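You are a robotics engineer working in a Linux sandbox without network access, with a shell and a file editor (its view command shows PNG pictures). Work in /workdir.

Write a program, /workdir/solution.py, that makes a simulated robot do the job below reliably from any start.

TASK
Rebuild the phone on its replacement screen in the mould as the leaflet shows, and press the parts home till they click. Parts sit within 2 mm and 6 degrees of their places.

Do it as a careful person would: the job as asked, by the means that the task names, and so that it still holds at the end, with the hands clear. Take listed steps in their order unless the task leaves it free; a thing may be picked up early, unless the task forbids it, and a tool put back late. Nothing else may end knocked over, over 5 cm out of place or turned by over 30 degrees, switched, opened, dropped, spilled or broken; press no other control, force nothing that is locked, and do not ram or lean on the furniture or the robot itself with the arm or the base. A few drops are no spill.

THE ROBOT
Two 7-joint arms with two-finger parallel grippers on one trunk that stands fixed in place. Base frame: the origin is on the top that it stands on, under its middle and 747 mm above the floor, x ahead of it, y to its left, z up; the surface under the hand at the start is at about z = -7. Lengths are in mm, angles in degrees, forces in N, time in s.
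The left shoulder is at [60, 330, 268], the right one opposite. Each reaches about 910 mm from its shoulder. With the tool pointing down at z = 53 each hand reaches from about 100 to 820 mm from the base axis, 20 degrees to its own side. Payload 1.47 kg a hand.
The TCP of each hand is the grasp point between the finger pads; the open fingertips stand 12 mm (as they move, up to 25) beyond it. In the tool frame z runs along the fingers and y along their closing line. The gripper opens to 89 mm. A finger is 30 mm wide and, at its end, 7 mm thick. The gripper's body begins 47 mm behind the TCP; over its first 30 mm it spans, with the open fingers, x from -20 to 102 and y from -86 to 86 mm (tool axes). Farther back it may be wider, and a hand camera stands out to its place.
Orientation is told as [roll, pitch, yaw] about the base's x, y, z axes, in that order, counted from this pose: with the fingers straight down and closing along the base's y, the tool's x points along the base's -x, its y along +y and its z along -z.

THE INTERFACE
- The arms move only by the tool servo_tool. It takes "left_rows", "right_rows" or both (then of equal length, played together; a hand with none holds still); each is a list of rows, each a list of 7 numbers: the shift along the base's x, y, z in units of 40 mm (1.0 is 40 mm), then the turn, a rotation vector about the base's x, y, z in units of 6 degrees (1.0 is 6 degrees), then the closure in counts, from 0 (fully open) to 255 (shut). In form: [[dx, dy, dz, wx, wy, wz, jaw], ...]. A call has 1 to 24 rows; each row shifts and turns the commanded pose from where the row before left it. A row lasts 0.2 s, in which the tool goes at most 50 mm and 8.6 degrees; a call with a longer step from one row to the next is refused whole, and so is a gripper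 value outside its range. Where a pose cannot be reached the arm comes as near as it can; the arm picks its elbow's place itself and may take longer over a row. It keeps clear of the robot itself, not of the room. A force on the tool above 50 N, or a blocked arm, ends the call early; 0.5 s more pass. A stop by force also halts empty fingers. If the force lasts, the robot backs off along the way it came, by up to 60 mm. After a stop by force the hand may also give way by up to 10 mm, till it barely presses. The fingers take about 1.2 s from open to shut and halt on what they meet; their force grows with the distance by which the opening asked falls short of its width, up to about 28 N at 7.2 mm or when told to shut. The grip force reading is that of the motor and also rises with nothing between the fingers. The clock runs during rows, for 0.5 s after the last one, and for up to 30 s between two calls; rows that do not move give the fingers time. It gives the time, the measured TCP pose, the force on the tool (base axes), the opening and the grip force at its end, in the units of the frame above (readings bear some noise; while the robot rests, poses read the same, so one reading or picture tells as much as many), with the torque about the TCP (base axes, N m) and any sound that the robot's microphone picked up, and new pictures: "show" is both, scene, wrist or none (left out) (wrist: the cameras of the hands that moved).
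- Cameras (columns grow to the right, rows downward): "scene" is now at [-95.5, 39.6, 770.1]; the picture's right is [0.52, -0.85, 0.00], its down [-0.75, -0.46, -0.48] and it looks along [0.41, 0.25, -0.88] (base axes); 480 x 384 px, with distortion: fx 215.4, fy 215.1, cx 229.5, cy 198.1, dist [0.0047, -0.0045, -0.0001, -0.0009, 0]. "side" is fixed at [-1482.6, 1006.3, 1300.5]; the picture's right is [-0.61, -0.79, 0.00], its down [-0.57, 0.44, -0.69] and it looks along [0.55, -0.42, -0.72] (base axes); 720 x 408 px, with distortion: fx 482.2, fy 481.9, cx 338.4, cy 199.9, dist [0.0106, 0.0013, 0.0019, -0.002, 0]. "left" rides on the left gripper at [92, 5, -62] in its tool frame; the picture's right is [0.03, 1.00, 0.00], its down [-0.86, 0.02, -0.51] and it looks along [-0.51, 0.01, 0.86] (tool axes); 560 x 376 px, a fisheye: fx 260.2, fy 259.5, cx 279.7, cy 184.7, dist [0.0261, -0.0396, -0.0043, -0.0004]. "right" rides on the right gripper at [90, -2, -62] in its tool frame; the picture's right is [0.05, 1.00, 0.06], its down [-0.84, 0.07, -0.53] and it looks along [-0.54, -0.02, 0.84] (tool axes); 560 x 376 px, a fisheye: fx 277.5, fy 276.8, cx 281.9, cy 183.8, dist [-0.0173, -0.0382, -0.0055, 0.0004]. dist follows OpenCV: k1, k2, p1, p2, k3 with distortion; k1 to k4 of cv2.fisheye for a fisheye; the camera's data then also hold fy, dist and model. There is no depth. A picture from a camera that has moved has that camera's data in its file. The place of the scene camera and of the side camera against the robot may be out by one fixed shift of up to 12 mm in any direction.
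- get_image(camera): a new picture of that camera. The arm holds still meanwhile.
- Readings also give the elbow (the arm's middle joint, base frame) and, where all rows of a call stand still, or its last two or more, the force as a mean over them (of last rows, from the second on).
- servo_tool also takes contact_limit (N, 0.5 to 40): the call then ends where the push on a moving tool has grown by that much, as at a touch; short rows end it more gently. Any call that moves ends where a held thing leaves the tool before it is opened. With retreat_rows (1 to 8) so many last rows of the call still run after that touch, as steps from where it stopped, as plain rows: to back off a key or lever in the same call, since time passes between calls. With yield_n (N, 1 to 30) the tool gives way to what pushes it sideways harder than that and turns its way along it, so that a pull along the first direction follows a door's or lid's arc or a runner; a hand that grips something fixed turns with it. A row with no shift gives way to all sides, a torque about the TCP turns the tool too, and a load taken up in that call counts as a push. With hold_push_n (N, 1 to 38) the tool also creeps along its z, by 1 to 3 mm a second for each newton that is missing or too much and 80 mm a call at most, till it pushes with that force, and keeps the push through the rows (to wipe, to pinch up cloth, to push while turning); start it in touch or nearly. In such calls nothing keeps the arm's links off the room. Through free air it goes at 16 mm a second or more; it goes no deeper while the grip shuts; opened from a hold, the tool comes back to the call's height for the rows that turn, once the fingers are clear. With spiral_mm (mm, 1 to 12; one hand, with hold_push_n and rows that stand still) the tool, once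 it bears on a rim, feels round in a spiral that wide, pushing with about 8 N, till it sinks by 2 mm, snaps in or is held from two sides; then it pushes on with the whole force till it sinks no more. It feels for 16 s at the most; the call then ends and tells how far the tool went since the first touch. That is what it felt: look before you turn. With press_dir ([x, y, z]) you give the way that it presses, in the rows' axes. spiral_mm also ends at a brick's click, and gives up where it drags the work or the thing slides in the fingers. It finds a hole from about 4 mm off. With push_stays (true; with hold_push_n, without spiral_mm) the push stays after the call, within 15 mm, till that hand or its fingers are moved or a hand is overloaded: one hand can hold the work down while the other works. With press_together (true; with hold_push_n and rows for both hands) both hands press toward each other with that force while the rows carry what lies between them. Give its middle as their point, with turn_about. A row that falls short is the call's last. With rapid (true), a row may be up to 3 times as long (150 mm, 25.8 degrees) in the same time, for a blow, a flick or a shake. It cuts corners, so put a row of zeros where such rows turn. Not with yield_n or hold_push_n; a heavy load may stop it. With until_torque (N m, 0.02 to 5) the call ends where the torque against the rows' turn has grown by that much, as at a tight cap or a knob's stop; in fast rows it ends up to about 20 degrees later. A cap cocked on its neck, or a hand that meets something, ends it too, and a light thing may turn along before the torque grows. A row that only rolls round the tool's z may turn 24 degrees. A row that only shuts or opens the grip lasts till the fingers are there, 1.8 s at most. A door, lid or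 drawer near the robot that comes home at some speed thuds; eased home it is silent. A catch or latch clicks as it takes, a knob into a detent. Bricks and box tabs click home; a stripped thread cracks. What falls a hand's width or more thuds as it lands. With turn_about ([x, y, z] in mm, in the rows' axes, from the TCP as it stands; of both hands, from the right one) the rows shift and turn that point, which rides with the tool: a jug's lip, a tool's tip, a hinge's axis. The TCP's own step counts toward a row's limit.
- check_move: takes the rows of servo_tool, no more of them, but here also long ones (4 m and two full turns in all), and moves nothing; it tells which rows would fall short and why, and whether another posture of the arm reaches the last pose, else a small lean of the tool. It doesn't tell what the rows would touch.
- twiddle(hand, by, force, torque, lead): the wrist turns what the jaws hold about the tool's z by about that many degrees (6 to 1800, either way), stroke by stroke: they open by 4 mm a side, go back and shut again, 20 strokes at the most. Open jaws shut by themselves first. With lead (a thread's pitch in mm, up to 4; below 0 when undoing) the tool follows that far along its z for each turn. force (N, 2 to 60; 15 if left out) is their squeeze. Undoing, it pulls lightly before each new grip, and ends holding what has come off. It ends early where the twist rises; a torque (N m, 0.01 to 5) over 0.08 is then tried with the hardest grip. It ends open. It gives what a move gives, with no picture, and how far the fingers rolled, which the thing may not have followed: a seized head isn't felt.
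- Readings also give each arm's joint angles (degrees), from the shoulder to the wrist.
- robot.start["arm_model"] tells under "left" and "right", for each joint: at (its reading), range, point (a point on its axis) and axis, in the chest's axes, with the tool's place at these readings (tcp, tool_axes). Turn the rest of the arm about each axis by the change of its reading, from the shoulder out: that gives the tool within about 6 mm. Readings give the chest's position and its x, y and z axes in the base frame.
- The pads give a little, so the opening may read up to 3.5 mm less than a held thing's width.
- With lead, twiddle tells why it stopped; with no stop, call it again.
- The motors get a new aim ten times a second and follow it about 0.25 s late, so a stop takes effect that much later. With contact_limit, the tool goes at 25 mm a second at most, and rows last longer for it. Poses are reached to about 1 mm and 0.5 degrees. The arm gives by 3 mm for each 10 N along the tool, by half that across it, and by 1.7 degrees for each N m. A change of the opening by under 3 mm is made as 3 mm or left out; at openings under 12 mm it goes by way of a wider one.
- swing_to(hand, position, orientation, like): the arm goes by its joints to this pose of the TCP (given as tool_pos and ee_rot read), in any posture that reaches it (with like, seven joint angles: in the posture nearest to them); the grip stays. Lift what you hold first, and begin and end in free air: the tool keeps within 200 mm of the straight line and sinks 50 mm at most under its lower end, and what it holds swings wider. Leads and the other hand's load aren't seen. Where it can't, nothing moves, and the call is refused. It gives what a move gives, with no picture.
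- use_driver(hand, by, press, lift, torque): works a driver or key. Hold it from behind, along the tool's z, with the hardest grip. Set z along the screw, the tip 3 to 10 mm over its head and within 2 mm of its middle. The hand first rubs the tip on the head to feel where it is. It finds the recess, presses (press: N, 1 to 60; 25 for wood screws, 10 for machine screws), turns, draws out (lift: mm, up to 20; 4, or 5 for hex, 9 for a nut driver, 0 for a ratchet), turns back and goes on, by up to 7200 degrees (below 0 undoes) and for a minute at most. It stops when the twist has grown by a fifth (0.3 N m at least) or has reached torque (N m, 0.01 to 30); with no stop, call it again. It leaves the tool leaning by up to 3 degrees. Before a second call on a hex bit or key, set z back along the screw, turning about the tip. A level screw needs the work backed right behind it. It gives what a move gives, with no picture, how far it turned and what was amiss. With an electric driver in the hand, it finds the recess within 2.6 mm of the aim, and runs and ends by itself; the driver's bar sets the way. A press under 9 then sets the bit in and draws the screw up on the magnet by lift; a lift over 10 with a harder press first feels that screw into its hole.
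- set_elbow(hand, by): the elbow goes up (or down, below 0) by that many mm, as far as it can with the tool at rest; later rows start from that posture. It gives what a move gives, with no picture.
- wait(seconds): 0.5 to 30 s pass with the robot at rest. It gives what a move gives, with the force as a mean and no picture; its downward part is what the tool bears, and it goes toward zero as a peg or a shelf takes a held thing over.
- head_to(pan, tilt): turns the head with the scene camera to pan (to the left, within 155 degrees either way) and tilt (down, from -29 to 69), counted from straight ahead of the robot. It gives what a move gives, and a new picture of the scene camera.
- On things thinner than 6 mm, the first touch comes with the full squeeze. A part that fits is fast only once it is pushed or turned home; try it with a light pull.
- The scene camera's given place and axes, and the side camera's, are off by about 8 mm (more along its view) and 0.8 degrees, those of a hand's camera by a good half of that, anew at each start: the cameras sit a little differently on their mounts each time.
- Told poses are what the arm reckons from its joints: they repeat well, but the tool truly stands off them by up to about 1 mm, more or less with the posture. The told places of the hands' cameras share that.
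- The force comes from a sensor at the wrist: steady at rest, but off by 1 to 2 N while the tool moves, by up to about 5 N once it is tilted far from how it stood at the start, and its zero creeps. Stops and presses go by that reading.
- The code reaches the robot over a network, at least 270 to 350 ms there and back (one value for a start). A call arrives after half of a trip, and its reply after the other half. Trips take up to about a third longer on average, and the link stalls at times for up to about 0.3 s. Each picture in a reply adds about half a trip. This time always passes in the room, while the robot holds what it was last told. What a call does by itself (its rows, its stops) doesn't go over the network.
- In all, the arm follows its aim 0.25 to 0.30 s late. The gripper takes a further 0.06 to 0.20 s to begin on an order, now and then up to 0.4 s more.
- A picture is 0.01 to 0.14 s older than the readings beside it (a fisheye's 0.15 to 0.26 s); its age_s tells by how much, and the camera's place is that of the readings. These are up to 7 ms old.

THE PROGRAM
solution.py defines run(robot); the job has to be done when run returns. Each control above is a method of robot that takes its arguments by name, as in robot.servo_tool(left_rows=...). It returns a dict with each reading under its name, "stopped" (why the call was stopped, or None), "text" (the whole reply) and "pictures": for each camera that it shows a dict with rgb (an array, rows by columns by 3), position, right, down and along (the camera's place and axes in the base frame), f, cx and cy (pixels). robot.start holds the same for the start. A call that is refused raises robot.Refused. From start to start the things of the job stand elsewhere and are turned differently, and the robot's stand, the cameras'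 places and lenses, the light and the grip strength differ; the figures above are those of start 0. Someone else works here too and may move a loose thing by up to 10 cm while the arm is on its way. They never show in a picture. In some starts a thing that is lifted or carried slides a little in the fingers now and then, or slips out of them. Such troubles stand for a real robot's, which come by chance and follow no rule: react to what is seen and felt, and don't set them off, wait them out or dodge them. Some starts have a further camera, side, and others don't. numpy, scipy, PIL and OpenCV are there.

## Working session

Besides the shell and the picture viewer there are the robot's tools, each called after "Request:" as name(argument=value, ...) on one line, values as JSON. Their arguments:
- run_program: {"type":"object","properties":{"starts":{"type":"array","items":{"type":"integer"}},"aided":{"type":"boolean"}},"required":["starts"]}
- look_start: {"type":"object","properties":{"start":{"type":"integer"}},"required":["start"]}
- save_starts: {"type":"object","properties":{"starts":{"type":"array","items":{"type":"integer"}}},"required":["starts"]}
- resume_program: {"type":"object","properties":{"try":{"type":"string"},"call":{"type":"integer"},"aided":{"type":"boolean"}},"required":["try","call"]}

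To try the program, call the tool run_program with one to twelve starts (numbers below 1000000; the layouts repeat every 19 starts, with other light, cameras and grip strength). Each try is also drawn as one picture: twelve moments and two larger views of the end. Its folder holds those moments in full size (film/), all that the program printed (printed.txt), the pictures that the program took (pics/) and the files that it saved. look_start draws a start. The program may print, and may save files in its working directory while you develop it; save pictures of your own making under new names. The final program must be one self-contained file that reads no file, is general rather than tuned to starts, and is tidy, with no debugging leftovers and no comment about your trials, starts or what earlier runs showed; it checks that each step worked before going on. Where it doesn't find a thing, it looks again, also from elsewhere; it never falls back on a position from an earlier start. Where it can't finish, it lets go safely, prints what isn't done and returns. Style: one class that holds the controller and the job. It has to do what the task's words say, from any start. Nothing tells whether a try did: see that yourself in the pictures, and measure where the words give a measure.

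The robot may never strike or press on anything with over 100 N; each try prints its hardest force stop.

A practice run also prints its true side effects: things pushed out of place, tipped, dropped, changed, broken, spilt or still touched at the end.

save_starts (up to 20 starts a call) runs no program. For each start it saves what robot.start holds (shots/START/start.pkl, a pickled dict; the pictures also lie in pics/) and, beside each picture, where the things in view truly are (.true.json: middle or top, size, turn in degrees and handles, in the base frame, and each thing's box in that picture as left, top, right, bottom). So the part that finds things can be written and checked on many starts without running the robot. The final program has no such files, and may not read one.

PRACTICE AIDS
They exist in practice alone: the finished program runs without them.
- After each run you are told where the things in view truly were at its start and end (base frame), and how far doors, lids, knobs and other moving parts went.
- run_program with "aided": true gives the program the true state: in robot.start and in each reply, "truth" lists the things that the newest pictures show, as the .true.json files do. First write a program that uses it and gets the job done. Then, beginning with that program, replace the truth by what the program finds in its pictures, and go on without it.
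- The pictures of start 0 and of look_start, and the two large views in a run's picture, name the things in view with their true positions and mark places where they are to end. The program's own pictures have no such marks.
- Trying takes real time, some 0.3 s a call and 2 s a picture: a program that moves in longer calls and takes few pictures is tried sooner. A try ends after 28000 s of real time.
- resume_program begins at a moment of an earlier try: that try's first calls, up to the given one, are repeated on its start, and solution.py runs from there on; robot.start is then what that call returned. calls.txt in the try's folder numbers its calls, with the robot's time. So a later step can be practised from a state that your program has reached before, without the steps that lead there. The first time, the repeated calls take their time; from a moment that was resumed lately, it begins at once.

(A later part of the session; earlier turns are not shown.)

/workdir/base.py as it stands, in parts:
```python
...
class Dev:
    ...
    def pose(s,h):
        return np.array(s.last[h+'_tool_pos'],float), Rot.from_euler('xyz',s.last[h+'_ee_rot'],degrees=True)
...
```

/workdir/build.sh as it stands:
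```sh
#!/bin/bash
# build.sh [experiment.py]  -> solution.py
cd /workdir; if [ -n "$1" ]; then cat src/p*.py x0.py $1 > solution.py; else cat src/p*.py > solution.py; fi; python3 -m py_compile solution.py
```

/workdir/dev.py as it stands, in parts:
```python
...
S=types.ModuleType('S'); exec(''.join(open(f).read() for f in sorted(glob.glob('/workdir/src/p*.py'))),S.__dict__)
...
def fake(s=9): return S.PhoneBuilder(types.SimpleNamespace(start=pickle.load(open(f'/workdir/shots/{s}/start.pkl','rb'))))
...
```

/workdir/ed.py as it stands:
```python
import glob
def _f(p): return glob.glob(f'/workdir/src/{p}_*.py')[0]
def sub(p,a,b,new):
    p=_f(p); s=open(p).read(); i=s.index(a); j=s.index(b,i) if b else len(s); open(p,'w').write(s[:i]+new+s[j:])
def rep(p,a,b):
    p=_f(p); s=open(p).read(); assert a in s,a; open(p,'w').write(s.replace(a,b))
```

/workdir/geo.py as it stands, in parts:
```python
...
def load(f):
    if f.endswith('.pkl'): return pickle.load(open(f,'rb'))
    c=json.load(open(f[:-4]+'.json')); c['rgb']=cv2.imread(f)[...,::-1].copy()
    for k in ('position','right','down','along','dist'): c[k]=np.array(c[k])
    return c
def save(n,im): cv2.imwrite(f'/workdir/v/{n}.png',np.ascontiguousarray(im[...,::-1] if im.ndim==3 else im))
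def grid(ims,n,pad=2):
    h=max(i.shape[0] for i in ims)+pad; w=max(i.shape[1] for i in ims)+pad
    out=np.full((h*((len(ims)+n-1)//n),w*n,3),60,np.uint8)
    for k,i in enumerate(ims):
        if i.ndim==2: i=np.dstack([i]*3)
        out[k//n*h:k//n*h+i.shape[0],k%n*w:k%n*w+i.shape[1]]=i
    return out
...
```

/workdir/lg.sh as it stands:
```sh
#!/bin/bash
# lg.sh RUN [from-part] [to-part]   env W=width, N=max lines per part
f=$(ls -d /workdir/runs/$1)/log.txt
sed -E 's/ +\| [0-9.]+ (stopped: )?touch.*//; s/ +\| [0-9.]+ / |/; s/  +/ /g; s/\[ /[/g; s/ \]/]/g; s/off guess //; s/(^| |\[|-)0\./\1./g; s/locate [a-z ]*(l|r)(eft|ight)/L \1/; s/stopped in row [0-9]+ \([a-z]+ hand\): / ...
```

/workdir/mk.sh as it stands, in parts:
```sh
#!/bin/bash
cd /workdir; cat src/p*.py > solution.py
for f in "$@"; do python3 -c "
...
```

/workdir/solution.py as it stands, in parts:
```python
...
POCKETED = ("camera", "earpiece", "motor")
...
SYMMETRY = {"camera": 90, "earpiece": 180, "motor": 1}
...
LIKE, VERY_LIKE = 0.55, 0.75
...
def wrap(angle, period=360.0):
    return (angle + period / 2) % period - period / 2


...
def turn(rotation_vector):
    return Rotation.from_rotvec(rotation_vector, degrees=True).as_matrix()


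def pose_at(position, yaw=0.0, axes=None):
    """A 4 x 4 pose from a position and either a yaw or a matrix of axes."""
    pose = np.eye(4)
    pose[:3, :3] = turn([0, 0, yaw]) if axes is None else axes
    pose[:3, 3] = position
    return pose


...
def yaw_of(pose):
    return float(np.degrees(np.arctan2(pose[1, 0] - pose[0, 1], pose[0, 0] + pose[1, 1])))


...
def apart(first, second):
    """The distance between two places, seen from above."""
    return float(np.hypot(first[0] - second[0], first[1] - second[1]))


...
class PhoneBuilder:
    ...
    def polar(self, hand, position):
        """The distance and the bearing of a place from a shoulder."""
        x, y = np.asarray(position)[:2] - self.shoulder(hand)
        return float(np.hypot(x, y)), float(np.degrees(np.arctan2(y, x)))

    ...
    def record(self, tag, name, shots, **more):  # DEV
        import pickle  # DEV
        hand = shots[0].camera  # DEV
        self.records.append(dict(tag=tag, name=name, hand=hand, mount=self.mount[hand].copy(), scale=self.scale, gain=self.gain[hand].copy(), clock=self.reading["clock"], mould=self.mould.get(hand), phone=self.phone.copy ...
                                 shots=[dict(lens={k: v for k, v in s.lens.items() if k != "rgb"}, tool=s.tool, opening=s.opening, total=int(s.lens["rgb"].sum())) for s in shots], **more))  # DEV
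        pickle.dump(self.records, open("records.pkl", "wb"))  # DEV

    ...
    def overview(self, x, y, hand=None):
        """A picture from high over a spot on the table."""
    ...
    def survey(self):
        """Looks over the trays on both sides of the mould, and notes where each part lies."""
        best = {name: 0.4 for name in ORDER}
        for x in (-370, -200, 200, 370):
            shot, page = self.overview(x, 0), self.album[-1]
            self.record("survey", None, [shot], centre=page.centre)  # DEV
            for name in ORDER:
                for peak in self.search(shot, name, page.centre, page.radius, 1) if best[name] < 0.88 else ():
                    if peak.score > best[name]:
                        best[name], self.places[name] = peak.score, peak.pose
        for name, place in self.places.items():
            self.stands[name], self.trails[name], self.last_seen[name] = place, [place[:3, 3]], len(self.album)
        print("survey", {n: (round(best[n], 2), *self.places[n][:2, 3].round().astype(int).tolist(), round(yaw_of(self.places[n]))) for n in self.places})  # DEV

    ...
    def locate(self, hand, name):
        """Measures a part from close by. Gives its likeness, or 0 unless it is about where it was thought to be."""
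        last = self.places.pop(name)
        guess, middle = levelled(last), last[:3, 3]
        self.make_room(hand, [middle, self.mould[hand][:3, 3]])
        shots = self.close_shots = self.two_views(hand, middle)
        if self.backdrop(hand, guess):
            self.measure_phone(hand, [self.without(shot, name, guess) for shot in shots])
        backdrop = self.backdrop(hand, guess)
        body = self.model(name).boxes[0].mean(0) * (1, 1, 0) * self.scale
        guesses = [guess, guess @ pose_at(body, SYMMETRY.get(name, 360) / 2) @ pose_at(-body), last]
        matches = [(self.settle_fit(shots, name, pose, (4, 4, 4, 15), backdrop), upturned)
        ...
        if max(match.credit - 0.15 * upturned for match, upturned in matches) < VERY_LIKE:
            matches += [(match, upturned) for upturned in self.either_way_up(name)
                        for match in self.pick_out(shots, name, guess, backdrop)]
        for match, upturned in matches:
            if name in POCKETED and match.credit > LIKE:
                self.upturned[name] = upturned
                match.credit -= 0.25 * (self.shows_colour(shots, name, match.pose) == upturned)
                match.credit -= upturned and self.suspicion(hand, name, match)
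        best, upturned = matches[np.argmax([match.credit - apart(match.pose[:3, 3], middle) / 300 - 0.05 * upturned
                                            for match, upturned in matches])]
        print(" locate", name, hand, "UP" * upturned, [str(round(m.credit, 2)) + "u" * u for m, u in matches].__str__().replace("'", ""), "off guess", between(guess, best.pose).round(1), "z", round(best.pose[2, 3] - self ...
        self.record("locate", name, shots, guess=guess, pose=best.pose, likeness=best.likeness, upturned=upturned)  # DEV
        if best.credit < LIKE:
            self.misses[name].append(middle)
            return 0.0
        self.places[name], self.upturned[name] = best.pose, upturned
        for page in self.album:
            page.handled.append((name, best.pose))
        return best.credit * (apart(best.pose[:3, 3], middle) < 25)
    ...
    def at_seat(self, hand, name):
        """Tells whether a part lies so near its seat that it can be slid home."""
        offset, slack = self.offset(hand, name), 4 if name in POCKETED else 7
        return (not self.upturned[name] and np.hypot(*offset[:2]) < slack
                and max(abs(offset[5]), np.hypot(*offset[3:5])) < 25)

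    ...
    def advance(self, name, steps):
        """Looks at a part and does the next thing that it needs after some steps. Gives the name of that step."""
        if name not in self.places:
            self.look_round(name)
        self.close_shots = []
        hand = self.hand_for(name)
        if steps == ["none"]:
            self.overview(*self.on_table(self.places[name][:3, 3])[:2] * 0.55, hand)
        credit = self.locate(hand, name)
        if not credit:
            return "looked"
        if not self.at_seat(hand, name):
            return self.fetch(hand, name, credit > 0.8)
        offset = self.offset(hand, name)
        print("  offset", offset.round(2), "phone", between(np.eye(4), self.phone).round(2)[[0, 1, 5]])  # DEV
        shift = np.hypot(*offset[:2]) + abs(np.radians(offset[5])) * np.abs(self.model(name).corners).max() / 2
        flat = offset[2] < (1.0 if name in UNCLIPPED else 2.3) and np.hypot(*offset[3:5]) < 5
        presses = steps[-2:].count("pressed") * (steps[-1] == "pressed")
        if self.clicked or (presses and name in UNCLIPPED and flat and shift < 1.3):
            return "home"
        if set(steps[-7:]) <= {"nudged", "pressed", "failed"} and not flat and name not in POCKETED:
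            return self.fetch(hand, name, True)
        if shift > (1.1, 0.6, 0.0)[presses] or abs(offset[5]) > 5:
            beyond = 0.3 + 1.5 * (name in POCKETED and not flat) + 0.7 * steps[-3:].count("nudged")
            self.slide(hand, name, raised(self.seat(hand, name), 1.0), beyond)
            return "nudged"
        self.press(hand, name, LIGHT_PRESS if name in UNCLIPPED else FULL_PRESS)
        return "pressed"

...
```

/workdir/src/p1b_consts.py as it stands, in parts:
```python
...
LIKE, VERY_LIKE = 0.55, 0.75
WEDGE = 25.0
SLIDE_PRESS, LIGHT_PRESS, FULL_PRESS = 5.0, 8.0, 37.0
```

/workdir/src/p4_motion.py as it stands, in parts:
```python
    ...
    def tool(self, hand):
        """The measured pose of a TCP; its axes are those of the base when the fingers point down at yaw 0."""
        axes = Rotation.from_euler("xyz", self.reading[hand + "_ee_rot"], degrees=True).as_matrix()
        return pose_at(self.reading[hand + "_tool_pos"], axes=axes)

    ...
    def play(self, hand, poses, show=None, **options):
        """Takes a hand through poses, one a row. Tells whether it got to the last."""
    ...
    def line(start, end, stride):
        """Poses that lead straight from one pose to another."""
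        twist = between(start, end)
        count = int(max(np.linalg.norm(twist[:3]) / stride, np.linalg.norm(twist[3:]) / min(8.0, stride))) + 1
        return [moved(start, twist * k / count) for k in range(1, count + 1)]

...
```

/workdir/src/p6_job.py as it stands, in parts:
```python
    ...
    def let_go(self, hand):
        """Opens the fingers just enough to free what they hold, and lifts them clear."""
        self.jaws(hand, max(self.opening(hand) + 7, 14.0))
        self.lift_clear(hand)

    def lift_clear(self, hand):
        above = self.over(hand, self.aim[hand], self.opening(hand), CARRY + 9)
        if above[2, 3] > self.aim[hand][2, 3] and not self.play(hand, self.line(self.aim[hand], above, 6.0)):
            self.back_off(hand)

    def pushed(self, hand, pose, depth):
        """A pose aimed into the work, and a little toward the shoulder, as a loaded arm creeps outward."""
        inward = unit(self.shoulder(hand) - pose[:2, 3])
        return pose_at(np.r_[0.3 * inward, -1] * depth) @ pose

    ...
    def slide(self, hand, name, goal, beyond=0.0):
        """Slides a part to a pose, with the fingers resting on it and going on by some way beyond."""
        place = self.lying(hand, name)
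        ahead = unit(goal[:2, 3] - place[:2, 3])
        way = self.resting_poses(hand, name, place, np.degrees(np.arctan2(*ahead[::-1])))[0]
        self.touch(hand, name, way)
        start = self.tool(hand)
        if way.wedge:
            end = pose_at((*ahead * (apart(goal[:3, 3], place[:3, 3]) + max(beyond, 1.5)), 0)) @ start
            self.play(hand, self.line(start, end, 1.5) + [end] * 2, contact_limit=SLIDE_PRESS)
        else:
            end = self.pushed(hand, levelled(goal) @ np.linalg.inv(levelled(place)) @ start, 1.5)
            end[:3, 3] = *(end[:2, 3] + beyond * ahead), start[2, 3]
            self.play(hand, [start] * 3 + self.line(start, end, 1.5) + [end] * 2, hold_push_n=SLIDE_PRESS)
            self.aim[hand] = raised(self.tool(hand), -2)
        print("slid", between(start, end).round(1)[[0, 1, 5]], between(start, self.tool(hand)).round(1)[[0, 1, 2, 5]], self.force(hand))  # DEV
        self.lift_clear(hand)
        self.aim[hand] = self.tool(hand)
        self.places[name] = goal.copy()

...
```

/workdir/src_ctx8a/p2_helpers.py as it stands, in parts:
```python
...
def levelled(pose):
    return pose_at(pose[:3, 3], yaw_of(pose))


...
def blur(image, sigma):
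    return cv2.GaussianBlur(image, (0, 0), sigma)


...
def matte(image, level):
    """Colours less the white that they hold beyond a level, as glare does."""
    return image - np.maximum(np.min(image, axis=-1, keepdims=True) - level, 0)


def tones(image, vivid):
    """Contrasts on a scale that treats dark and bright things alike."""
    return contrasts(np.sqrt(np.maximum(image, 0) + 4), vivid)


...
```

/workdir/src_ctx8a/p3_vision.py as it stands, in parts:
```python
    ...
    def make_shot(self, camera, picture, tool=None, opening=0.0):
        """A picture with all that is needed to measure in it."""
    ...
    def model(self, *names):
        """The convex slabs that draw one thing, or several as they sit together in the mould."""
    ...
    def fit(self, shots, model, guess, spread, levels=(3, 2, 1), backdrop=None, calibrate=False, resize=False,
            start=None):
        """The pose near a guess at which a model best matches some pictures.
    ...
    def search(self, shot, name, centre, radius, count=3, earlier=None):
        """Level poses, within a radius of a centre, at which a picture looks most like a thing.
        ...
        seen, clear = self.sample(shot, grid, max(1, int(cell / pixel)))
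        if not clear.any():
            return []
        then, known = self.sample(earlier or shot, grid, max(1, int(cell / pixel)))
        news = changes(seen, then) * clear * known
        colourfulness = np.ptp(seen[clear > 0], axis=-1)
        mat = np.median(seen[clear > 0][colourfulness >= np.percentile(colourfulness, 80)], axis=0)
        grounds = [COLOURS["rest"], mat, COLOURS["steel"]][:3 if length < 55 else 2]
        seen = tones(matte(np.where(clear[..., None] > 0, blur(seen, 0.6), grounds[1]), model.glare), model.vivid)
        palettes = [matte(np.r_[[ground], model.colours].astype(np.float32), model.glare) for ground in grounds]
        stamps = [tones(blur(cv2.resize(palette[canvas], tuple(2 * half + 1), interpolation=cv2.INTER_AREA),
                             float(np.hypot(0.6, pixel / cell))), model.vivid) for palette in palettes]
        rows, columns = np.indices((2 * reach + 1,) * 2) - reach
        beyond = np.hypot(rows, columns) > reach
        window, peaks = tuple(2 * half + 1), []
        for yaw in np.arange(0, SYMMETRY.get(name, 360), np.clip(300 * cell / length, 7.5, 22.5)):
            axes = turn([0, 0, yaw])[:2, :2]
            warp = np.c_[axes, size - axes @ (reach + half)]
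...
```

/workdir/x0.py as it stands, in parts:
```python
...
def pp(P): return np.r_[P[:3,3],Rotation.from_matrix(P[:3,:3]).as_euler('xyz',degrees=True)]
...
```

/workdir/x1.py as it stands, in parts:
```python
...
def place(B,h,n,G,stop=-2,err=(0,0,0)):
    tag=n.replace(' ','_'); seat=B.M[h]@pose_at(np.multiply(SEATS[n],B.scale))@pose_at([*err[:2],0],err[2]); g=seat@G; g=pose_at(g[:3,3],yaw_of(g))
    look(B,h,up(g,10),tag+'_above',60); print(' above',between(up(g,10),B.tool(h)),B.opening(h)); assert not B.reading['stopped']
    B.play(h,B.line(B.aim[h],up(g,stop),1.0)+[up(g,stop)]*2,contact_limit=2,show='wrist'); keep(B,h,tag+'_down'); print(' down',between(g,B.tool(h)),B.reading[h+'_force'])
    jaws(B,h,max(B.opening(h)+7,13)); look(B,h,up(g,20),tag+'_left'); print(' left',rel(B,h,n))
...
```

```bash
cd /workdir && cat > /tmp/e2.py <<'EOF'
import sys; sys.path.insert(0,'/workdir')
from ed import *
rep('p6','credit > 0.8)','credit > VERY_LIKE)')
rep('p5','''        last = self.places.pop(name)
''','''        laid_in, last = self.at_seat(hand, name), self.places.pop(name)
''')
rep('p5','''        best, upturned = matches[np.argmax([match.credit - apart(match.pose[:3, 3], middle) / 300 - 0.05 * upturned
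                                            for match, upturned in matches])]
''','''            askew = abs(wrap(yaw_of(match.pose) - yaw_of(guess), SYMMETRY.get(name, 360))) > 25
            match.score = match.credit - apart(match.pose[:3, 3], middle) / 300 - 0.05 * upturned - 0.15 * askew * laid_in
        best, upturned = max(matches, key=lambda pair: pair[0].score)
''')
sub('p5','        for x in (-370, -200, 200, 370):','            self.record("survey"','''        for x, y in ((-370, 0), (-200, 0), (200, 0), (370, 0), (340, -70), (210, -70), (-210, -70), (-340, -70)):
            if y and min(best.values()) > 0.7:
                break
            shot, page = self.overview(x, y), self.album[-1]
''')
EOF
python3 /tmp/e2.py; cat mk.sh e_drop.py; cat > e_nudge.py <<'EOF'
class Lab(PhoneBuilder):
    forced = None
    def hard(self): return self.polar("left", self.mould["left"][:3, 3])[0] < 190
    def lay_in(self, hand, name, shot, width):
        if name in POCKETED and not self.hard():
            rng = np.random.default_rng(int(self.reading["clock"] * 10))
            a = rng.uniform(0, 360) if name != "earpiece" else rng.choice([90, 270, 90, 270, 0, 180]) + rng.uniform(-15, 15)
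            self.forced = self.mould[hand][:3, :3] @ turn([0, 0, a]) @ (2.0, 0, 0)
            print("FORCED", round(a))
        super().lay_in(hand, name, shot, width); self.forced = None
    def release_pose(self, *a):
        put, fall = super().release_pose(*a)
        return (put if self.forced is None else pose_at(self.forced) @ put), fall
    def install(self, name, *a):
        if name == "loudspeaker" and not self.hard(): raise LookupError("lab end")
        super().install(name, *a)
PhoneBuilder = Lab
EOF
./mk.sh e_nudge.py; tail -5 solution.py; python3 -c "import solution"
```

```text
#!/bin/bash
cd /workdir; cat src/p*.py > solution.py
for f in "$@"; do python3 -c "
import sys; from dev import NAMES
print(open('$f').read().replace('__NAMES__', repr(NAMES)))" >> solution.py; done
python3 -m py_compile solution.py && echo built


class PhoneBuilder(PhoneBuilder):
    cut = False
    dropped = ()

    def bring(self, hand, name, grip, width):
        self.cut = name not in self.dropped and int(self.reading["clock"] * 10) % 3 > 0
        self.dropped += (name,)
        return super().bring(hand, name, grip, width)

    def play(self, hand, poses, show=None, **options):
        if self.cut:
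            self.cut = False
            rng = np.random.default_rng(int(self.reading["clock"] * 10))
            far = [k for k, p in enumerate(poses) if apart(p[:3, 3], poses[0][:3, 3]) > 1 and apart(p[:3, 3], poses[-1][:3, 3]) > 1]
            k = int(rng.integers(far[0], far[-1] + 3))
            rows = self.rows_to(hand, poses[:k + 3])
            for row in rows[k - 1:]:
                row[6] = int(255 * (1 - (self.opening(hand) + 10) / FULL_OPENING))
            if len(rows) > 24:
                self.note(self.robot.servo_tool(**{hand + "_rows": rows[:-24]}))
            self.note(self.robot.servo_tool(**{hand + "_rows": rows[-24:]}))
            self.aim[hand] = self.tool(hand)
            self.jaw[hand] = rows[-1][6]
            print("FORCED DROP", k, len(poses))
            return False
        return super().play(hand, poses, show, **options)
built
    def install(self, name, *a):
        if name == "loudspeaker" and not self.hard(): raise LookupError("lab end")
        super().install(name, *a)
PhoneBuilder = Lab
```

Request:
run_program(starts=[84,87,89,76,78,79,82,91], aided=true)

```text
start 84: the program ran to its end; ended at 46 s after 13 calls; force stops 0; side effects: none; picture: runs/044_start84/film.png
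truly, at the start (base frame, mm): replacement screen middle [223.0, 601.0, 16.0], turned -1.0 degrees; small earpiece middle [144.0, 4.0, 16.0], turned 74.0 degrees; coin motor middle [144.0, -55.0, 16.0], turned 76.0 degrees; middle frame middle [220.0, 517.0, 17.0], turned -23.0 degrees; green main board middle [236.0, 28.0, 15.0], turned -103.0 degrees; square camera middle [239.0, -63.0, 17.0], turned -77.0 degrees; blue socket board middle [143.0, 126.0, 15.0], turned -74.0 degrees; black loudspeaker middle [144.0, 62.0, 16.0], turned 81.0 degrees; flat battery middle [241.0, 113.0, 16.0], turned 114.0 degrees; steel shield middle [239.0, -16.0, 15.0], turned 100.0 degrees; blue rear cover middle [231.0, 686.0, 14.0], turned 179.0 degrees; leaflet middle [464.0, 172.0, 142.0], turned -100.0 degrees; component rest middle [190.0, 37.0, 7.0], turned -89.0 degrees; shell rest middle [227.0, 603.0, 7.0], turned -93.0 degrees
truly, at the end (base frame, mm): replacement screen middle [223.0, 601.0, 16.0], turned -1.0 degrees; middle frame middle [220.0, 517.0, 17.0], turned -23.0 degrees; green main board middle [236.0, 28.0, 15.0], turned -103.0 degrees; blue socket board middle [143.0, 126.0, 15.0], turned -74.0 degrees; black loudspeaker middle [144.0, 62.0, 16.0], turned 81.0 degrees; flat battery middle [241.0, 113.0, 16.0], turned 114.0 degrees; steel shield middle [239.0, -16.0, 15.0], turned 100.0 degrees; blue rear cover middle [231.0, 686.0, 14.0], turned 179.0 degrees
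Stopped: the right hand does not see the mould. Not done: screen, frame, main board, camera, earpiece, socket board, motor, loudspeaker, battery, shield, cover.
END 45.9 0

start 87: the program ran to its end; ended at 1575 s after 523 calls; force stops 1, the hardest at 50 N; side effects: none; picture: runs/044_start87/film.png
truly, at the start (base frame, mm): replacement screen middle [253.0, 457.0, 9.0], turned 7.0 degrees; small earpiece middle [138.0, 30.0, 9.0], turned 52.0 degrees; coin motor middle [117.0, -31.0, 9.0], turned 90.0 degrees; middle frame middle [250.0, 540.0, 9.0], turned 2.0 degrees; green main board middle [225.0, 28.0, 8.0], turned -97.0 degrees; square camera middle [195.0, -68.0, 10.0], turned -106.0 degrees; blue socket board middle [161.0, 100.0, 8.0], turned 48.0 degrees; black loudspeaker middle [180.0, 157.0, 9.0], turned 94.0 degrees; flat battery middle [260.0, 117.0, 9.0], turned 65.0 degrees; steel shield middle [215.0, -17.0, 8.0], turned 59.0 degrees; blue rear cover middle [240.0, 636.0, 6.0], turned 8.0 degrees; leaflet middle [492.0, 313.0, 125.0], turned -85.0 degrees; component rest middle [190.0, 51.0, 0.0], turned -109.0 degrees; shell rest middle [247.0, 542.0, 0.0], turned -84.0 degrees
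truly, at the end (base frame, mm): replacement screen middle [231.0, 312.0, 16.0], turned -89.0 degrees; middle frame middle [231.0, 312.0, 19.0], turned -89.0 degrees; green main board middle [232.0, 271.0, 20.0], turned -88.0 degrees; blue socket board middle [236.0, 359.0, 20.0], turned -89.0 degrees; black loudspeaker middle [236.0, 359.0, 22.0], turned -88.0 degrees; flat battery middle [231.0, 318.0, 21.0], turned -90.0 degrees; steel shield middle [231.0, 278.0, 22.0], turned -89.0 degrees; blue rear cover middle [231.0, 312.0, 23.0], turned -89.0 degrees; leaflet middle [492.0, 313.0, 125.0], turned -85.0 degrees
END 1574.7 11

start 89: the program ran to its end; ended at 1614 s after 557 calls; force stops 0; side effects: none; picture: runs/044_start89/film.png
truly, at the start (base frame, mm): replacement screen middle [257.0, 383.0, 6.0], turned -7.0 degrees; small earpiece middle [219.0, -52.0, 8.0], turned -85.0 degrees; coin motor middle [224.0, -108.0, 8.0], turned -71.0 degrees; middle frame middle [234.0, 484.0, 7.0], turned 17.0 degrees; green main board middle [298.0, -17.0, 8.0], turned -85.0 degrees; square camera middle [305.0, -113.0, 9.0], turned -63.0 degrees; blue socket board middle [210.0, 68.0, 8.0], turned -67.0 degrees; black loudspeaker middle [211.0, 10.0, 8.0], turned -74.0 degrees; flat battery middle [292.0, 70.0, 9.0], turned -90.0 degrees; steel shield middle [303.0, -67.0, 8.0], turned 86.0 degrees; blue rear cover middle [207.0, 578.0, 4.0], turned -164.0 degrees; leaflet middle [470.0, 100.0, 118.0], turned -86.0 degrees; component rest middle [257.0, -15.0, -1.0], turned -85.0 degrees
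truly, at the end (base frame, mm): replacement screen middle [186.0, 232.0, 14.0], turned -93.0 degrees; middle frame middle [186.0, 232.0, 17.0], turned -93.0 degrees; green main board middle [184.0, 191.0, 18.0], turned -93.0 degrees; blue socket board middle [194.0, 279.0, 18.0], turned -93.0 degrees; black loudspeaker middle [194.0, 279.0, 20.0], turned -92.0 degrees; flat battery middle [186.0, 239.0, 19.0], turned -93.0 degrees; steel shield middle [184.0, 197.0, 20.0], turned -93.0 degrees; blue rear cover middle [186.0, 232.0, 21.0], turned -92.0 degrees
END 1613.4 11

start 76: the program ran to its end; ended at 1047 s after 353 calls; force stops 2, the hardest at 50 N; side effects: none; picture: runs/044_start76/film.png
truly, at the start (base frame, mm): replacement screen middle [263.0, 535.0, 10.0], turned 166.0 degrees; small earpiece middle [193.0, -14.0, 10.0], turned 91.0 degrees; coin motor middle [295.0, -57.0, 10.0], turned 88.0 degrees; middle frame middle [247.0, 445.0, 10.0], turned 145.0 degrees; green main board middle [267.0, 38.0, 10.0], turned -52.0 degrees; square camera middle [214.0, -66.0, 11.0], turned -93.0 degrees; blue socket board middle [174.0, 45.0, 10.0], turned 126.0 degrees; black loudspeaker middle [159.0, 108.0, 10.0], turned 101.0 degrees; flat battery middle [241.0, 114.0, 11.0], turned -73.0 degrees; steel shield middle [283.0, -13.0, 9.0], turned -84.0 degrees; blue rear cover middle [280.0, 618.0, 7.0], turned -17.0 degrees; component rest middle [225.0, 30.0, 1.0], turned -73.0 degrees; leaflet middle [536.0, 251.0, 117.0], turned -73.0 degrees; shell rest middle [262.0, 531.0, 1.0], turned -102.0 degrees
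truly, at the end (base frame, mm): replacement screen middle [294.0, 284.0, 15.0], turned -91.0 degrees; small earpiece middle [294.0, 233.0, 19.0], turned -90.0 degrees; coin motor middle [274.0, 331.0, 19.0], turned 145.0 degrees; middle frame middle [294.0, 284.0, 18.0], turned -91.0 degrees; green main board middle [294.0, 244.0, 19.0], turned -90.0 degrees; square camera middle [310.0, 234.0, 20.0], turned 179.0 degrees; blue socket board middle [300.0, 331.0, 19.0], turned -92.0 degrees; black loudspeaker middle [159.0, 108.0, 10.0], turned 101.0 degrees; flat battery middle [241.0, 114.0, 11.0], turned -73.0 degrees; steel shield middle [283.0, -13.0, 9.0], turned -84.0 degrees; blue rear cover middle [280.0, 619.0, 7.0], turned -17.0 degrees; leaflet middle [536.0, 251.0, 117.0], turned -73.0 degrees
Stopped: lab end. Not done: loudspeaker, battery, shield, cover.
END 1047.3 7

start 78: the program ran to its end; ended at 1039 s after 363 calls; force stops 0; side effects: none; picture: runs/044_start78/film.png
truly, at the start (base frame, mm): replacement screen middle [301.0, -339.0, 12.0], turned -173.0 degrees; small earpiece middle [330.0, 107.0, 13.0], turned 45.0 degrees; coin motor middle [325.0, 224.0, 13.0], turned 41.0 degrees; middle frame middle [308.0, -434.0, 12.0], turned -173.0 degrees; green main board middle [247.0, 149.0, 12.0], turned 36.0 degrees; square camera middle [380.0, 153.0, 14.0], turned -117.0 degrees; blue socket board middle [280.0, 60.0, 12.0], turned 19.0 degrees; black loudspeaker middle [229.0, 6.0, 13.0], turned 71.0 degrees; flat battery middle [170.0, 77.0, 14.0], turned 47.0 degrees; steel shield middle [284.0, 188.0, 12.0], turned 33.0 degrees; blue rear cover middle [317.0, -525.0, 9.0], turned -176.0 degrees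; battery carton middle [583.0, 223.0, 90.0], turned -98.0 degrees; shell rest middle [307.0, -429.0, 3.0], turned 95.0 degrees; leaflet middle [599.0, -155.0, 123.0], turned -90.0 degrees; battery carton middle [584.0, 232.0, 52.0], turned -104.0 degrees; battery carton middle [583.0, 223.0, 15.0], turned -97.0 degrees
truly, at the end (base frame, mm): replacement screen middle [276.0, -143.0, 18.0], turned -89.0 degrees; small earpiece middle [277.0, -195.0, 22.0], turned -87.0 degrees; middle frame middle [276.0, -143.0, 21.0], turned -89.0 degrees; green main board middle [277.0, -183.0, 22.0], turned -90.0 degrees; square camera middle [293.0, -193.0, 23.0], turned -175.0 degrees; blue socket board middle [282.0, -96.0, 22.0], turned -89.0 degrees; black loudspeaker middle [229.0, 6.0, 13.0], turned 71.0 degrees; flat battery middle [170.0, 77.0, 14.0], turned 47.0 degrees; steel shield middle [284.0, 188.0, 12.0], turned 33.0 degrees; blue rear cover middle [317.0, -525.0, 9.0], turned -176.0 degrees
Stopped: lab end. Not done: loudspeaker, battery, shield, cover.
END 1038.9 7

start 79: the program ran to its end; ended at 954 s after 335 calls; force stops 0; side effects: none; picture: runs/044_start79/film.png
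truly, at the start (base frame, mm): replacement screen middle [144.0, -64.0, 12.0], turned 135.0 degrees; small earpiece middle [428.0, 350.0, 13.0], turned -137.0 degrees; middle frame middle [81.0, -135.0, 13.0], turned 140.0 degrees; green main board middle [503.0, 304.0, 13.0], turned -148.0 degrees; square camera middle [388.0, 313.0, 14.0], turned 47.0 degrees; blue socket board middle [517.0, 433.0, 13.0], turned 41.0 degrees; black loudspeaker middle [471.0, 389.0, 13.0], turned 65.0 degrees; flat battery middle [571.0, 358.0, 14.0], turned 21.0 degrees; steel shield middle [470.0, 269.0, 13.0], turned -161.0 degrees; blue rear cover middle [213.0, 10.0, 10.0], turned 140.0 degrees; component rest middle [483.0, 340.0, 4.0], turned -137.0 degrees; leaflet middle [582.0, 71.0, 122.0], turned -137.0 degrees; shell rest middle [147.0, -60.0, 4.0], turned -133.0 degrees
truly, at the end (base frame, mm): replacement screen middle [295.0, 176.0, 20.0], turned -131.0 degrees; small earpiece middle [260.0, 135.0, 25.0], turned -130.0 degrees; coin motor middle [310.0, 225.0, 25.0], turned -75.0 degrees; middle frame middle [295.0, 176.0, 23.0], turned -130.0 degrees; green main board middle [268.0, 144.0, 24.0], turned -131.0 degrees; square camera middle [274.0, 125.0, 26.0], turned 140.0 degrees; blue socket board middle [331.0, 208.0, 24.0], turned -131.0 degrees; black loudspeaker middle [471.0, 389.0, 13.0], turned 65.0 degrees; flat battery middle [571.0, 358.0, 14.0], turned 21.0 degrees; steel shield middle [471.0, 269.0, 13.0], turned -161.0 degrees; blue rear cover middle [213.0, 10.0, 10.0], turned 140.0 degrees
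Stopped: lab end. Not done: loudspeaker, battery, shield, cover.
END 953.4 7

start 82: the program ran to its end; ended at 916 s after 320 calls; force stops 0; side effects: none; picture: runs/044_start82/film.png
truly, at the start (base frame, mm): replacement screen middle [251.0, -127.0, 13.0], turned -159.0 degrees; small earpiece middle [196.0, 537.0, 15.0], turned -95.0 degrees; coin motor middle [282.0, 452.0, 15.0], turned 105.0 degrees; middle frame middle [235.0, -38.0, 14.0], turned 19.0 degrees; green main board middle [293.0, 555.0, 14.0], turned -87.0 degrees; square camera middle [194.0, 476.0, 16.0], turned -90.0 degrees; blue socket board middle [206.0, 670.0, 14.0], turned 69.0 degrees; black loudspeaker middle [204.0, 608.0, 15.0], turned -92.0 degrees; flat battery middle [300.0, 651.0, 15.0], turned 75.0 degrees; steel shield middle [288.0, 509.0, 14.0], turned 90.0 degrees; blue rear cover middle [226.0, 55.0, 11.0], turned 13.0 degrees; leaflet middle [583.0, 167.0, 124.0], turned -101.0 degrees; component rest middle [246.0, 569.0, 6.0], turned -95.0 degrees; shell rest middle [239.0, -37.0, 5.0], turned -85.0 degrees
truly, at the end (base frame, mm): replacement screen middle [290.0, 266.0, 21.0], turned -95.0 degrees; small earpiece middle [285.0, 213.0, 25.0], turned 88.0 degrees; coin motor middle [274.0, 315.0, 25.0], turned 161.0 degrees; middle frame middle [290.0, 266.0, 24.0], turned -95.0 degrees; green main board middle [286.0, 225.0, 25.0], turned -96.0 degrees; square camera middle [302.0, 213.0, 26.0], turned -4.0 degrees; blue socket board middle [301.0, 313.0, 25.0], turned -95.0 degrees; black loudspeaker middle [204.0, 608.0, 15.0], turned -92.0 degrees; flat battery middle [300.0, 651.0, 15.0], turned 75.0 degrees; steel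 shield middle [288.0, 509.0, 14.0], turned 90.0 degrees; blue rear cover middle [226.0, 55.0, 11.0], turned 13.0 degrees
Stopped: lab end. Not done: loudspeaker, battery, shield, cover.
END 916.0 7

start 91: the program ran to its end; ended at 1019 s after 335 calls; force stops 0; side effects: none; picture: runs/044_start91/film.png
truly, at the start (base frame, mm): replacement screen middle [290.0, 285.0, 14.0], turned 16.0 degrees; small earpiece middle [244.0, -319.0, 13.0], turned -108.0 degrees; coin motor middle [219.0, -379.0, 13.0], turned -127.0 degrees; middle frame middle [286.0, 202.0, 14.0], turned 21.0 degrees; green main board middle [331.0, -328.0, 12.0], turned -131.0 degrees; square camera middle [293.0, -426.0, 14.0], turned 64.0 degrees; blue socket board middle [269.0, -256.0, 12.0], turned 51.0 degrees; black loudspeaker middle [297.0, -186.0, 13.0], turned -119.0 degrees; flat battery middle [372.0, -234.0, 13.0], turned 68.0 degrees; steel shield middle [312.0, -369.0, 12.0], turned -109.0 degrees; blue rear cover middle [293.0, 380.0, 12.0], turned -1.0 degrees; leaflet middle [595.0, 0.0, 132.0], turned -82.0 degrees; shell rest middle [290.0, 289.0, 5.0], turned -90.0 degrees; component rest middle [297.0, -301.0, 4.0], turned -113.0 degrees; battery carton middle [633.0, 399.0, 92.0], turned -136.0 degrees; battery carton middle [640.0, 406.0, 54.0], turned -142.0 degrees
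truly, at the end (base frame, mm): replacement screen middle [314.0, 6.0, 19.0], turned -91.0 degrees; middle frame middle [314.0, 6.0, 22.0], turned -91.0 degrees; green main board middle [314.0, -33.0, 23.0], turned -91.0 degrees; blue socket board middle [321.0, 53.0, 23.0], turned -90.0 degrees; black loudspeaker middle [297.0, -186.0, 13.0], turned -119.0 degrees; flat battery middle [372.0, -234.0, 13.0], turned 68.0 degrees; steel shield middle [312.0, -369.0, 12.0], turned -109.0 degrees; blue rear cover middle [293.0, 380.0, 12.0], turned -1.0 degrees
Trying again: the fingers missed the camera.
Stopped: lab end. Not done: loudspeaker, battery, shield, cover.
END 1018.3 7
```

```bash
cd /workdir; ./lg.sh 044_start84; for s in 76 78 79 82 91; do echo $s; ./lg.sh 044_start$s camera | grep -E "^==|FORCED|offset|touch|TA|force" | sed -E 's/ offset / /; s/ touch \(.(l|r)[a-z]*.,/ \1/; s/ pressed.*/ P/; s/(slid \[[^]]*\]) \[[^]]*\]/\1/' | tr '\n' ' ' | sed 's/== /\n/g' | grep -v "^socket" | cut -c1-520; echo; done; grep -h -B1 -A1 "limit at" runs/044_start{87,76}/log.txt | cut -c1-200
```

```text
scene [194. 281. 15.] -92 .89
cal right [.15] Stopped: the right hand does not see the mould. Not done: screen,frame,main board,camera,earpiece,socket board,motor,loudspeaker,batte
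END 45.9 0
76

camera 527.0 FORCED 80  [-.02 .28 1.14 -. .01 .71]  l0) 0 .0 1.56 |heard: snap  [.19 .26 .02 -. .01 -1.07] 
earpiece 646.0 FORCED 14  [.02 -.11 -.09 -. .01 -.02]  l0) 0 .0 .36 P  [.33 -.34 -.01 -.01 .01 .21] 
motor 924.7 FORCED 317  [.24 -.3 -.33 -.01 .02 -.12]  l2) 0 .0 .41 P  [.4 -.35 -.27 -.01 .02 -.1] 

78

camera 492.4 FORCED 253  [-.44 -1.83 1.62 -.01 -. -4.56]  r0) 0 .0 .3 slid [.7 1.2 4.6] [-1.5 -.6 5.7]  [.19 .82 1.07 -.01 -. -2.17]  r0) 0 .0 1.55 P  [.09 .61 .2 -.01 -. 2.02] 
earpiece 633.7 FORCED 5  [.25 .23 -.39 -.01 -. 2.39]  r0) 0 .0 .07 P  [.43 -. -.22 -.01 -.01 2.7] 
motor 890.5 FORCED 30  [.99 .97 .31 -.02 -.01 -.1]  r4) 25 -.9 .54 slid [-2.6 -. .] [-.3 .1 .2]  [.44 .21 -.18 -.02 -.01 .31]  r2) 0 .0 .77 P  [.67 .09 .02 -.03 -.01 .49] 

79

camera 495.8 FORCED 307  [-.1 .22 1.33 -. .01 9.4]  l0) 0 .0 .78 slid [.2 .3 -9.4] [.8 .3 5.1]  [.27 .11 .86 -.01 .01 2.6]  l0) 0 .0 1.95 |heard: snap  [-.08 .35 .15 -.01 .01 -.95] 
earpiece 627.0 FORCED 259  [.56 -.1 -.24 -.01 .01 .41]  l0) 0 .0 .68 P  [.44 -.31 .29 -.01 .01 -.62] 
motor 841.0 FORCED 223  [.42 .37 -.06 -.01 .01 -.32]  l2) 0 .0 .66 P  [.98 .02 -.51 -.02 .01 .02] 

82

camera 485.8 FORCED 173  [-.21 -.13 1.41 -.01 . 5.49]  l0) 0 .0 .36 slid [.4 .6 -5.5] [-.5 -.2 5.1]  [-.22 .01 2.03 -.01 . 2.96]  l0) 0 .0 1.66 |heard: snap  [-.01 .16 .27 -.01 .01 2.2] 
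earpiece 620.8 FORCED 179  [-.42 .25 1.02 -.01 .01 2.54]  l0) 0 .0 2.65 P  [.03 -.05 .22 -.02 .01 2.86] 
motor 813.1 FORCED 266  [.53 .38 -.32 -.02 .01 -.21]  l2) 0 .0 .77 P  [.4 -.39 -.02 -.02 .01 -.04] 

91

camera 533.0 FORCED 24 TA: the fingers missed the camera.  [-.14 .29 1.36 -. . -8.2]  r0) 0 .0 .28 slid [.9 -1.9 8.2] [-1. .4 3.4]  [-.03 .48 1.25 -.01 . 8.45]  r4) 25 -.3 1.38 slid [-1.8 . .] [-.3 -.5 -.1]  [.17 -.34 .78 -.01 -. 3.42]  r0) 0 .0 1.65 |heard: snap  [-.01 .04 .35 -.01 -. 6.36] 
earpiece 728.4 FORCED 284  [.09 .47 -.53 -.01 -.01 -.74]  r0) 0 .0 .41 P  [.49 -.32 -.4 -.01 -.01 -1.04] 
motor 916.6 FORCED 149  [.44 .2 -.46 -.01 -.01 .3]  r2) 0 .0 .35 P  [.66 -.09 -.22 -.01 -.01 .32] 

     | 1125.5 heard: snap
     | 1125.5 stopped in row 2 (left hand): the force on the tool passed its limit at 50 N (the readings are from after the stop); the commanded pose is now the measured one
 locate loudspeaker left  [0.84, 0.59] off guess [ 0.1  0.2 -1.   0.   0.  -0. ] z 5.29
--
  offset [ 0.16  0.67  0.94 -0.01  0.02 -9.99] phone [ 0.24  0.16 -0.02]
  touch ('left', 2) 0 0.0 0.94      | 833.7 stopped in row 11 (left hand): the force on the tool passed its limit at 50 N (the readings are from after the stop); the commanded pose is now the measured
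slid [ 1.4 -0.1 10. ] [ 1.6  0.6 -0.1  8.8] [-0.1 -0.4  0.3]
--
  offset [ 0.55  0.42  1.19 -0.01  0.02 -5.52] phone [ 0.22  0.17 -0.01]
  touch ('left', 2) 0 0.0 0.57      | 857.4 stopped in row 6 (left hand): the force on the tool passed its limit at 50 N (the readings are from after the stop); the commanded pose is now the measured 
slid [ 1.6 -1.2  5.5] [-1.7 -0.9  0.3  0.9] [ 0.  -0.3 -0.3]
```

```bash
cd /workdir && W=220 ./lg.sh 044_start76 "socket" motor; grep -n -E " (83[0-4]|85[4-8])\.[0-9]" runs/044_start76/calls.txt | cut -c1-200 | head -12; head -c 600 runs/044_start84/calls.txt; ls runs/044_start84/pics | head -30
```

```text
== socket board 743.8
 L l [.91,.18] [.1 -1.5 .8 . -. -1.5] z -6.1
 way left (0,0,0,0,0,0,5.6,0) 2.8 risk .0 r 307 240
 ll .86 1.0 [-.08 -.03 -.28] grip False [-.31 -. -.13] 34.6 34.4 [.3 -.6 -.2] lifted 34.4 [.1 -.1 -.2]
 held .63 .89 [1.17 .05 .02 .02 -2.52 .03] put 4 False [.31 -.09 -.07] fall 6.1
 L l [.86,.12] [.7 .9 . . -. -10.2] z 4.21
 offset [.16 .67 .94 -.01 .02 -9.99]
 touch ('left',2) 0 .0 .94 |the force on the tool passed its limit at 50 N
slid [1.4 -.1 10.] [1.6 .6 -.1 8.8] [-.1 -.4 .3]
 L l [.87,.17] [.7 .7 .1 . -. -5.5] z 4.45
 offset [.55 .42 1.19 -.01 .02 -5.52]
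 touch ('left',2) 0 .0 .57 |the force on the tool passed its limit at 50 N
slid [1.6 -1.2 5.5] [-1.7 -.9 .3 .9] [. -.3 -.3]
 L l [.87,.14] [.4 .4 . . -. -7.3] z 4.41
 offset [.43 .58 1.15 -.01 .02 -7.31]
 touch ('left',2) 0 .0 .83 slid [2.5 -1.1 7.3] [1.5 -1. -.7 7.5] [1.1 -1.3 5.4]
 L l [.88,.17] [. -. .1 . -. -1.8] z 4.3
 offset [.06 .12 1.04 -.01 .02 -1.79]
 touch ('left',2) 0 .0 1.55 |heard: snap
pressed [-2. -. 20.] [.05 -.09 -.15] True
 L l [.85,.24] [.1 .2 -1. . -. .8] z 3.32
 offset [.24 .27 .06 -.01 .02 -.89]
274:274 830.8 s servo_tool
275:275 833.7 s servo_tool
282:282 855.5 s servo_tool
283:283 857.4 s servo_tool
1 1.9 s servo_tool
2 3.8 s servo_tool
3 6.8 s servo_tool
4 8.7 s servo_tool
5 17.4 s servo_tool
6 22.5 s servo_tool
7 25.8 s servo_tool
8 29.2 s servo_tool
9 32.8 s servo_tool
10 36.2 s servo_tool
11 39.4 s servo_tool
12 44.0 s servo_tool
13 45.9 s servo_tool
000_left.json
000_left.png
000_right.json
000_right.png
000_scene.json
000_scene.png
000_side.json
000_side.png
008_right.json
008_right.png
010_right.json
010_right.png
011_right.json
011_right.png
013_right.json
013_right.png
014_right.json
014_right.png
016_right.json
016_right.png
```

```bash
cd /workdir && python3 - <<'EOF'
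from dev import *
fs=sorted(glob.glob('runs/044_start84/pics/0[01]*_right.png'))[1:]
ims=[cv2.resize(cv2.imread(f)[...,::-1],None,fx=.65,fy=.65,interpolation=cv2.INTER_AREA) for f in fs]
save('a',grid(ims,3))
for f in fs: print(json.load(open(f[:-4]+'.json'))['position'],end=' ')
EOF
```

```text
[202.3, 224.4, 183.8] [195.2, 286.2, 134.9] [245.6, 313.6, 205.1] [330.8, 295.5, 134.8] [350.6, 218.6, 174.6] [315.4, 185.3, 134.4] 
```

View /workdir/v/a.png

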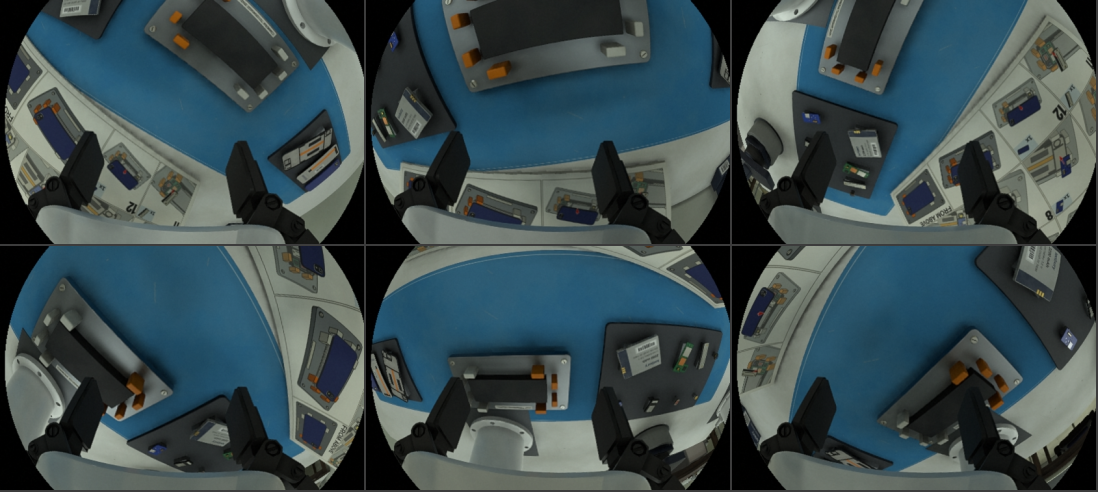

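```bash
cd /workdir && grep -n "def " dev.py geo.py | cut -c1-140; cat > u43.py <<'EOF'
from dev import *
B=fake(8); B.working='right'
fs=sorted(glob.glob('runs/044_start84/pics/0[01]*_right.png'))[1:]
j0=json.load(open('runs/044_start84/pics/000_right.json'))
for f in fs:
    j=json.load(open(f[:-4]+'.json')); j['rgb']=cv2.imread(f)[...,::-1].copy()
    j.setdefault('f',j.get('fx'))
    for g in (1,.7,.5):
        B.gain['right']=np.float32([g]*3)
        s=B.make_shot('right',j)
        p=B.search(s,'mould',np.array([194,281,15.]),60,1)
        print(g,[(round(q.score,2),q.pose[:2,3].round().tolist(),round(S.yaw_of(q.pose))) for q in p],end=' ')
    print(np.percentile(j['rgb'][:300,100:460].reshape(-1,3),95,axis=0))
EOF
python3 u43.py
```

```text
dev.py:6:def shot_of(B,f,h):
dev.py:10:def pp(P): return np.r_[P[:3,3],Rot.from_matrix(P[:3,:3]).as_euler('xyz',degrees=True)]
dev.py:11:def viz(m,z=2,g=1.3):
dev.py:15:def fake(s=9): return S.PhoneBuilder(types.SimpleNamespace(start=pickle.load(open(f'/workdir/shots/{s}/start.pkl','rb'))))
dev.py:16:def cam(B,s): E=B.eye(s); return dict(s.lens,position=E[:3,3],right=E[:3,0],down=E[:3,1],along=E[:3,2])
dev.py:17:def gam(im,g=.65): return (255*(np.clip(im,0,255)/255.)**g).astype(np.uint8)
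geo.py:2:def project(c,P):
geo.py:15:def plane(c,o,ex,ey,w,h,res):
geo.py:22:def ortho(c,o,yaw,w,h,res):
geo.py:24:def load(f):
geo.py:29:def save(n,im): cv2.imwrite(f'/workdir/v/{n}.png',np.ascontiguousarray(im[...,::-1] if im.ndim==3 else im))
geo.py:30:def grid(ims,n,pad=2):
geo.py:37:def label(im,t,col=(255,255,0)):
geo.py:39:def ticks(im,res,step=10):
1 [] 0.7 [] 0.5 [] [136. 144. 131.]
1 [] 0.7 [] 0.5 [] [110. 115. 110.]
1 [] 0.7 [] 0.5 [] [141. 148. 135.]
1 [(0.47, [178.0, 260.0], 7)] 0.7 [(0.47, [178.0, 260.0], 7)] 0.5 [(0.46, [174.0, 259.0], 7)] [131. 139. 128.]
1 [(0.42, [209.0, 285.0], -90)] 0.7 [(0.46, [209.0, 285.0], -90)] 0.5 [(0.44, [209.0, 285.0], -90)] [137. 145. 136.]
1 [(0.4, [205.0, 277.0], -90)] 0.7 [(0.44, [205.0, 277.0], -90)] 0.5 [(0.43, [180.0, 266.0], -22)] [124. 132. 122.]
```

```bash
cd /workdir && cat > /tmp/e3.py <<'EOF'
import sys; sys.path.insert(0,'/workdir')
from ed import *
rep('p3','''        seen = tones(matte(np.where(clear[..., None] > 0, blur(seen, 0.6), grounds[1]), model.glare), model.vivid)
''','''        filling = (blur(seen * clear[..., None], 5.0) + 1e-4 * mat) / (blur(clear, 5.0)[..., None] + 1e-4)
        seen = tones(matte(np.where(clear[..., None] > 0, blur(seen, 0.6), filling), model.glare), model.vivid)
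''')
sub('p6','        start = self.tool(hand)\n        if way.wedge:','        print("slid"','''        start = self.pushed(hand, self.tool(hand), 0 if way.wedge else SLIDE_DEPTH)
        if way.wedge:
            motion, beyond = pose_at((*goal[:2, 3] - place[:2, 3], 0)), max(beyond, 1.5)
        else:
            motion = levelled(goal) @ np.linalg.inv(levelled(place))
        end = pose_at((*beyond * ahead, -motion[2, 3])) @ motion @ start
        self.play(hand, [start] * 2)
        self.play(hand, self.line(start, end, 1.5) + [end] * 2, contact_limit=8.0)
''')
rep('p6','''        self.lift_clear(hand)
        self.aim[hand] = self.tool(hand)
        self.places[name] = goal.copy()''','''        self.lift_clear(hand)
        self.places[name] = goal.copy()''')
rep('p1b','WEDGE = 25.0\nSLIDE_PRESS, LIGHT_PRESS, FULL_PRESS = 5.0, 8.0, 37.0','# The lean of fingers that push a part from behind, and how deep those that drag it by its top are aimed.\nWEDGE, SLIDE_DEPTH = 25.0, 1.5\nLIGHT_PRESS, FULL_PRESS = 8.0, 37.0')
EOF
python3 /tmp/e3.py; ./build.sh; cat >> u43.py <<'EOF'
    B.gain['right']=np.float32([1]*3); s=B.make_shot('right',j)
    for P in [q.pose for q in B.search(s,'mould',np.array([194,281,15.]),60,1)]+[S.pose_at((194,281,15),-92)]:
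        m=B.fit([s],B.model('mould'),P,(10,10,10,.01,.01,8),(6,3)); print('    fit',pp(m.pose).round(),round(m.likeness,2),end='')
    print()
EOF
python3 u43.py
```

```text
1 [(0.53, [194.0, 281.0], -90)] 0.7 [(0.53, [194.0, 281.0], -90)] 0.5 [(0.51, [194.0, 281.0], -90)] [136. 144. 131.]
    fit [194. 283.   5.  -0.  -0. -92.] 0.88    fit [194. 283.   5.  -0.  -0. -92.] 0.88
1 [(0.41, [190.0, 289.0], -90)] 0.7 [(0.43, [190.0, 289.0], -90)] 0.5 [(0.39, [190.0, 289.0], -90)] [110. 115. 110.]
    fit [194. 284.   7.  -0.   0. -92.] 0.91    fit [194. 284.   7.  -0.   0. -92.] 0.91
1 [(0.6, [198.0, 292.0], -90)] 0.7 [(0.59, [198.0, 292.0], -90)] 0.5 [(0.58, [198.0, 292.0], -90)] [141. 148. 135.]
    fit [195. 286.   4.   0.  -0. -92.] 0.94    fit [195. 285.   4.  -0.  -0. -92.] 0.94
1 [(0.47, [178.0, 260.0], 7)] 0.7 [(0.47, [178.0, 260.0], 7)] 0.5 [(0.46, [174.0, 259.0], 7)] [131. 139. 128.]
    fit [172. 256.  13.   0.  -0.   8.] 0.21    fit [195. 285.   6.  -0.  -0. -92.] 0.71
1 [(0.42, [209.0, 285.0], -90)] 0.7 [(0.46, [209.0, 285.0], -90)] 0.5 [(0.44, [209.0, 285.0], -90)] [137. 145. 136.]
    fit [198. 286.   7.   0.  -0. -92.] 0.81    fit [197. 286.   6.  -0.  -0. -92.] 0.82
1 [(0.4, [205.0, 277.0], -90)] 0.7 [(0.44, [205.0, 277.0], -90)] 0.5 [(0.43, [180.0, 266.0], -22)] [124. 132. 122.]
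    fit [196. 284.   7.  -0.  -0. -92.] 0.82    fit [196. 284.   7.  -0.  -0. -92.] 0.82
```

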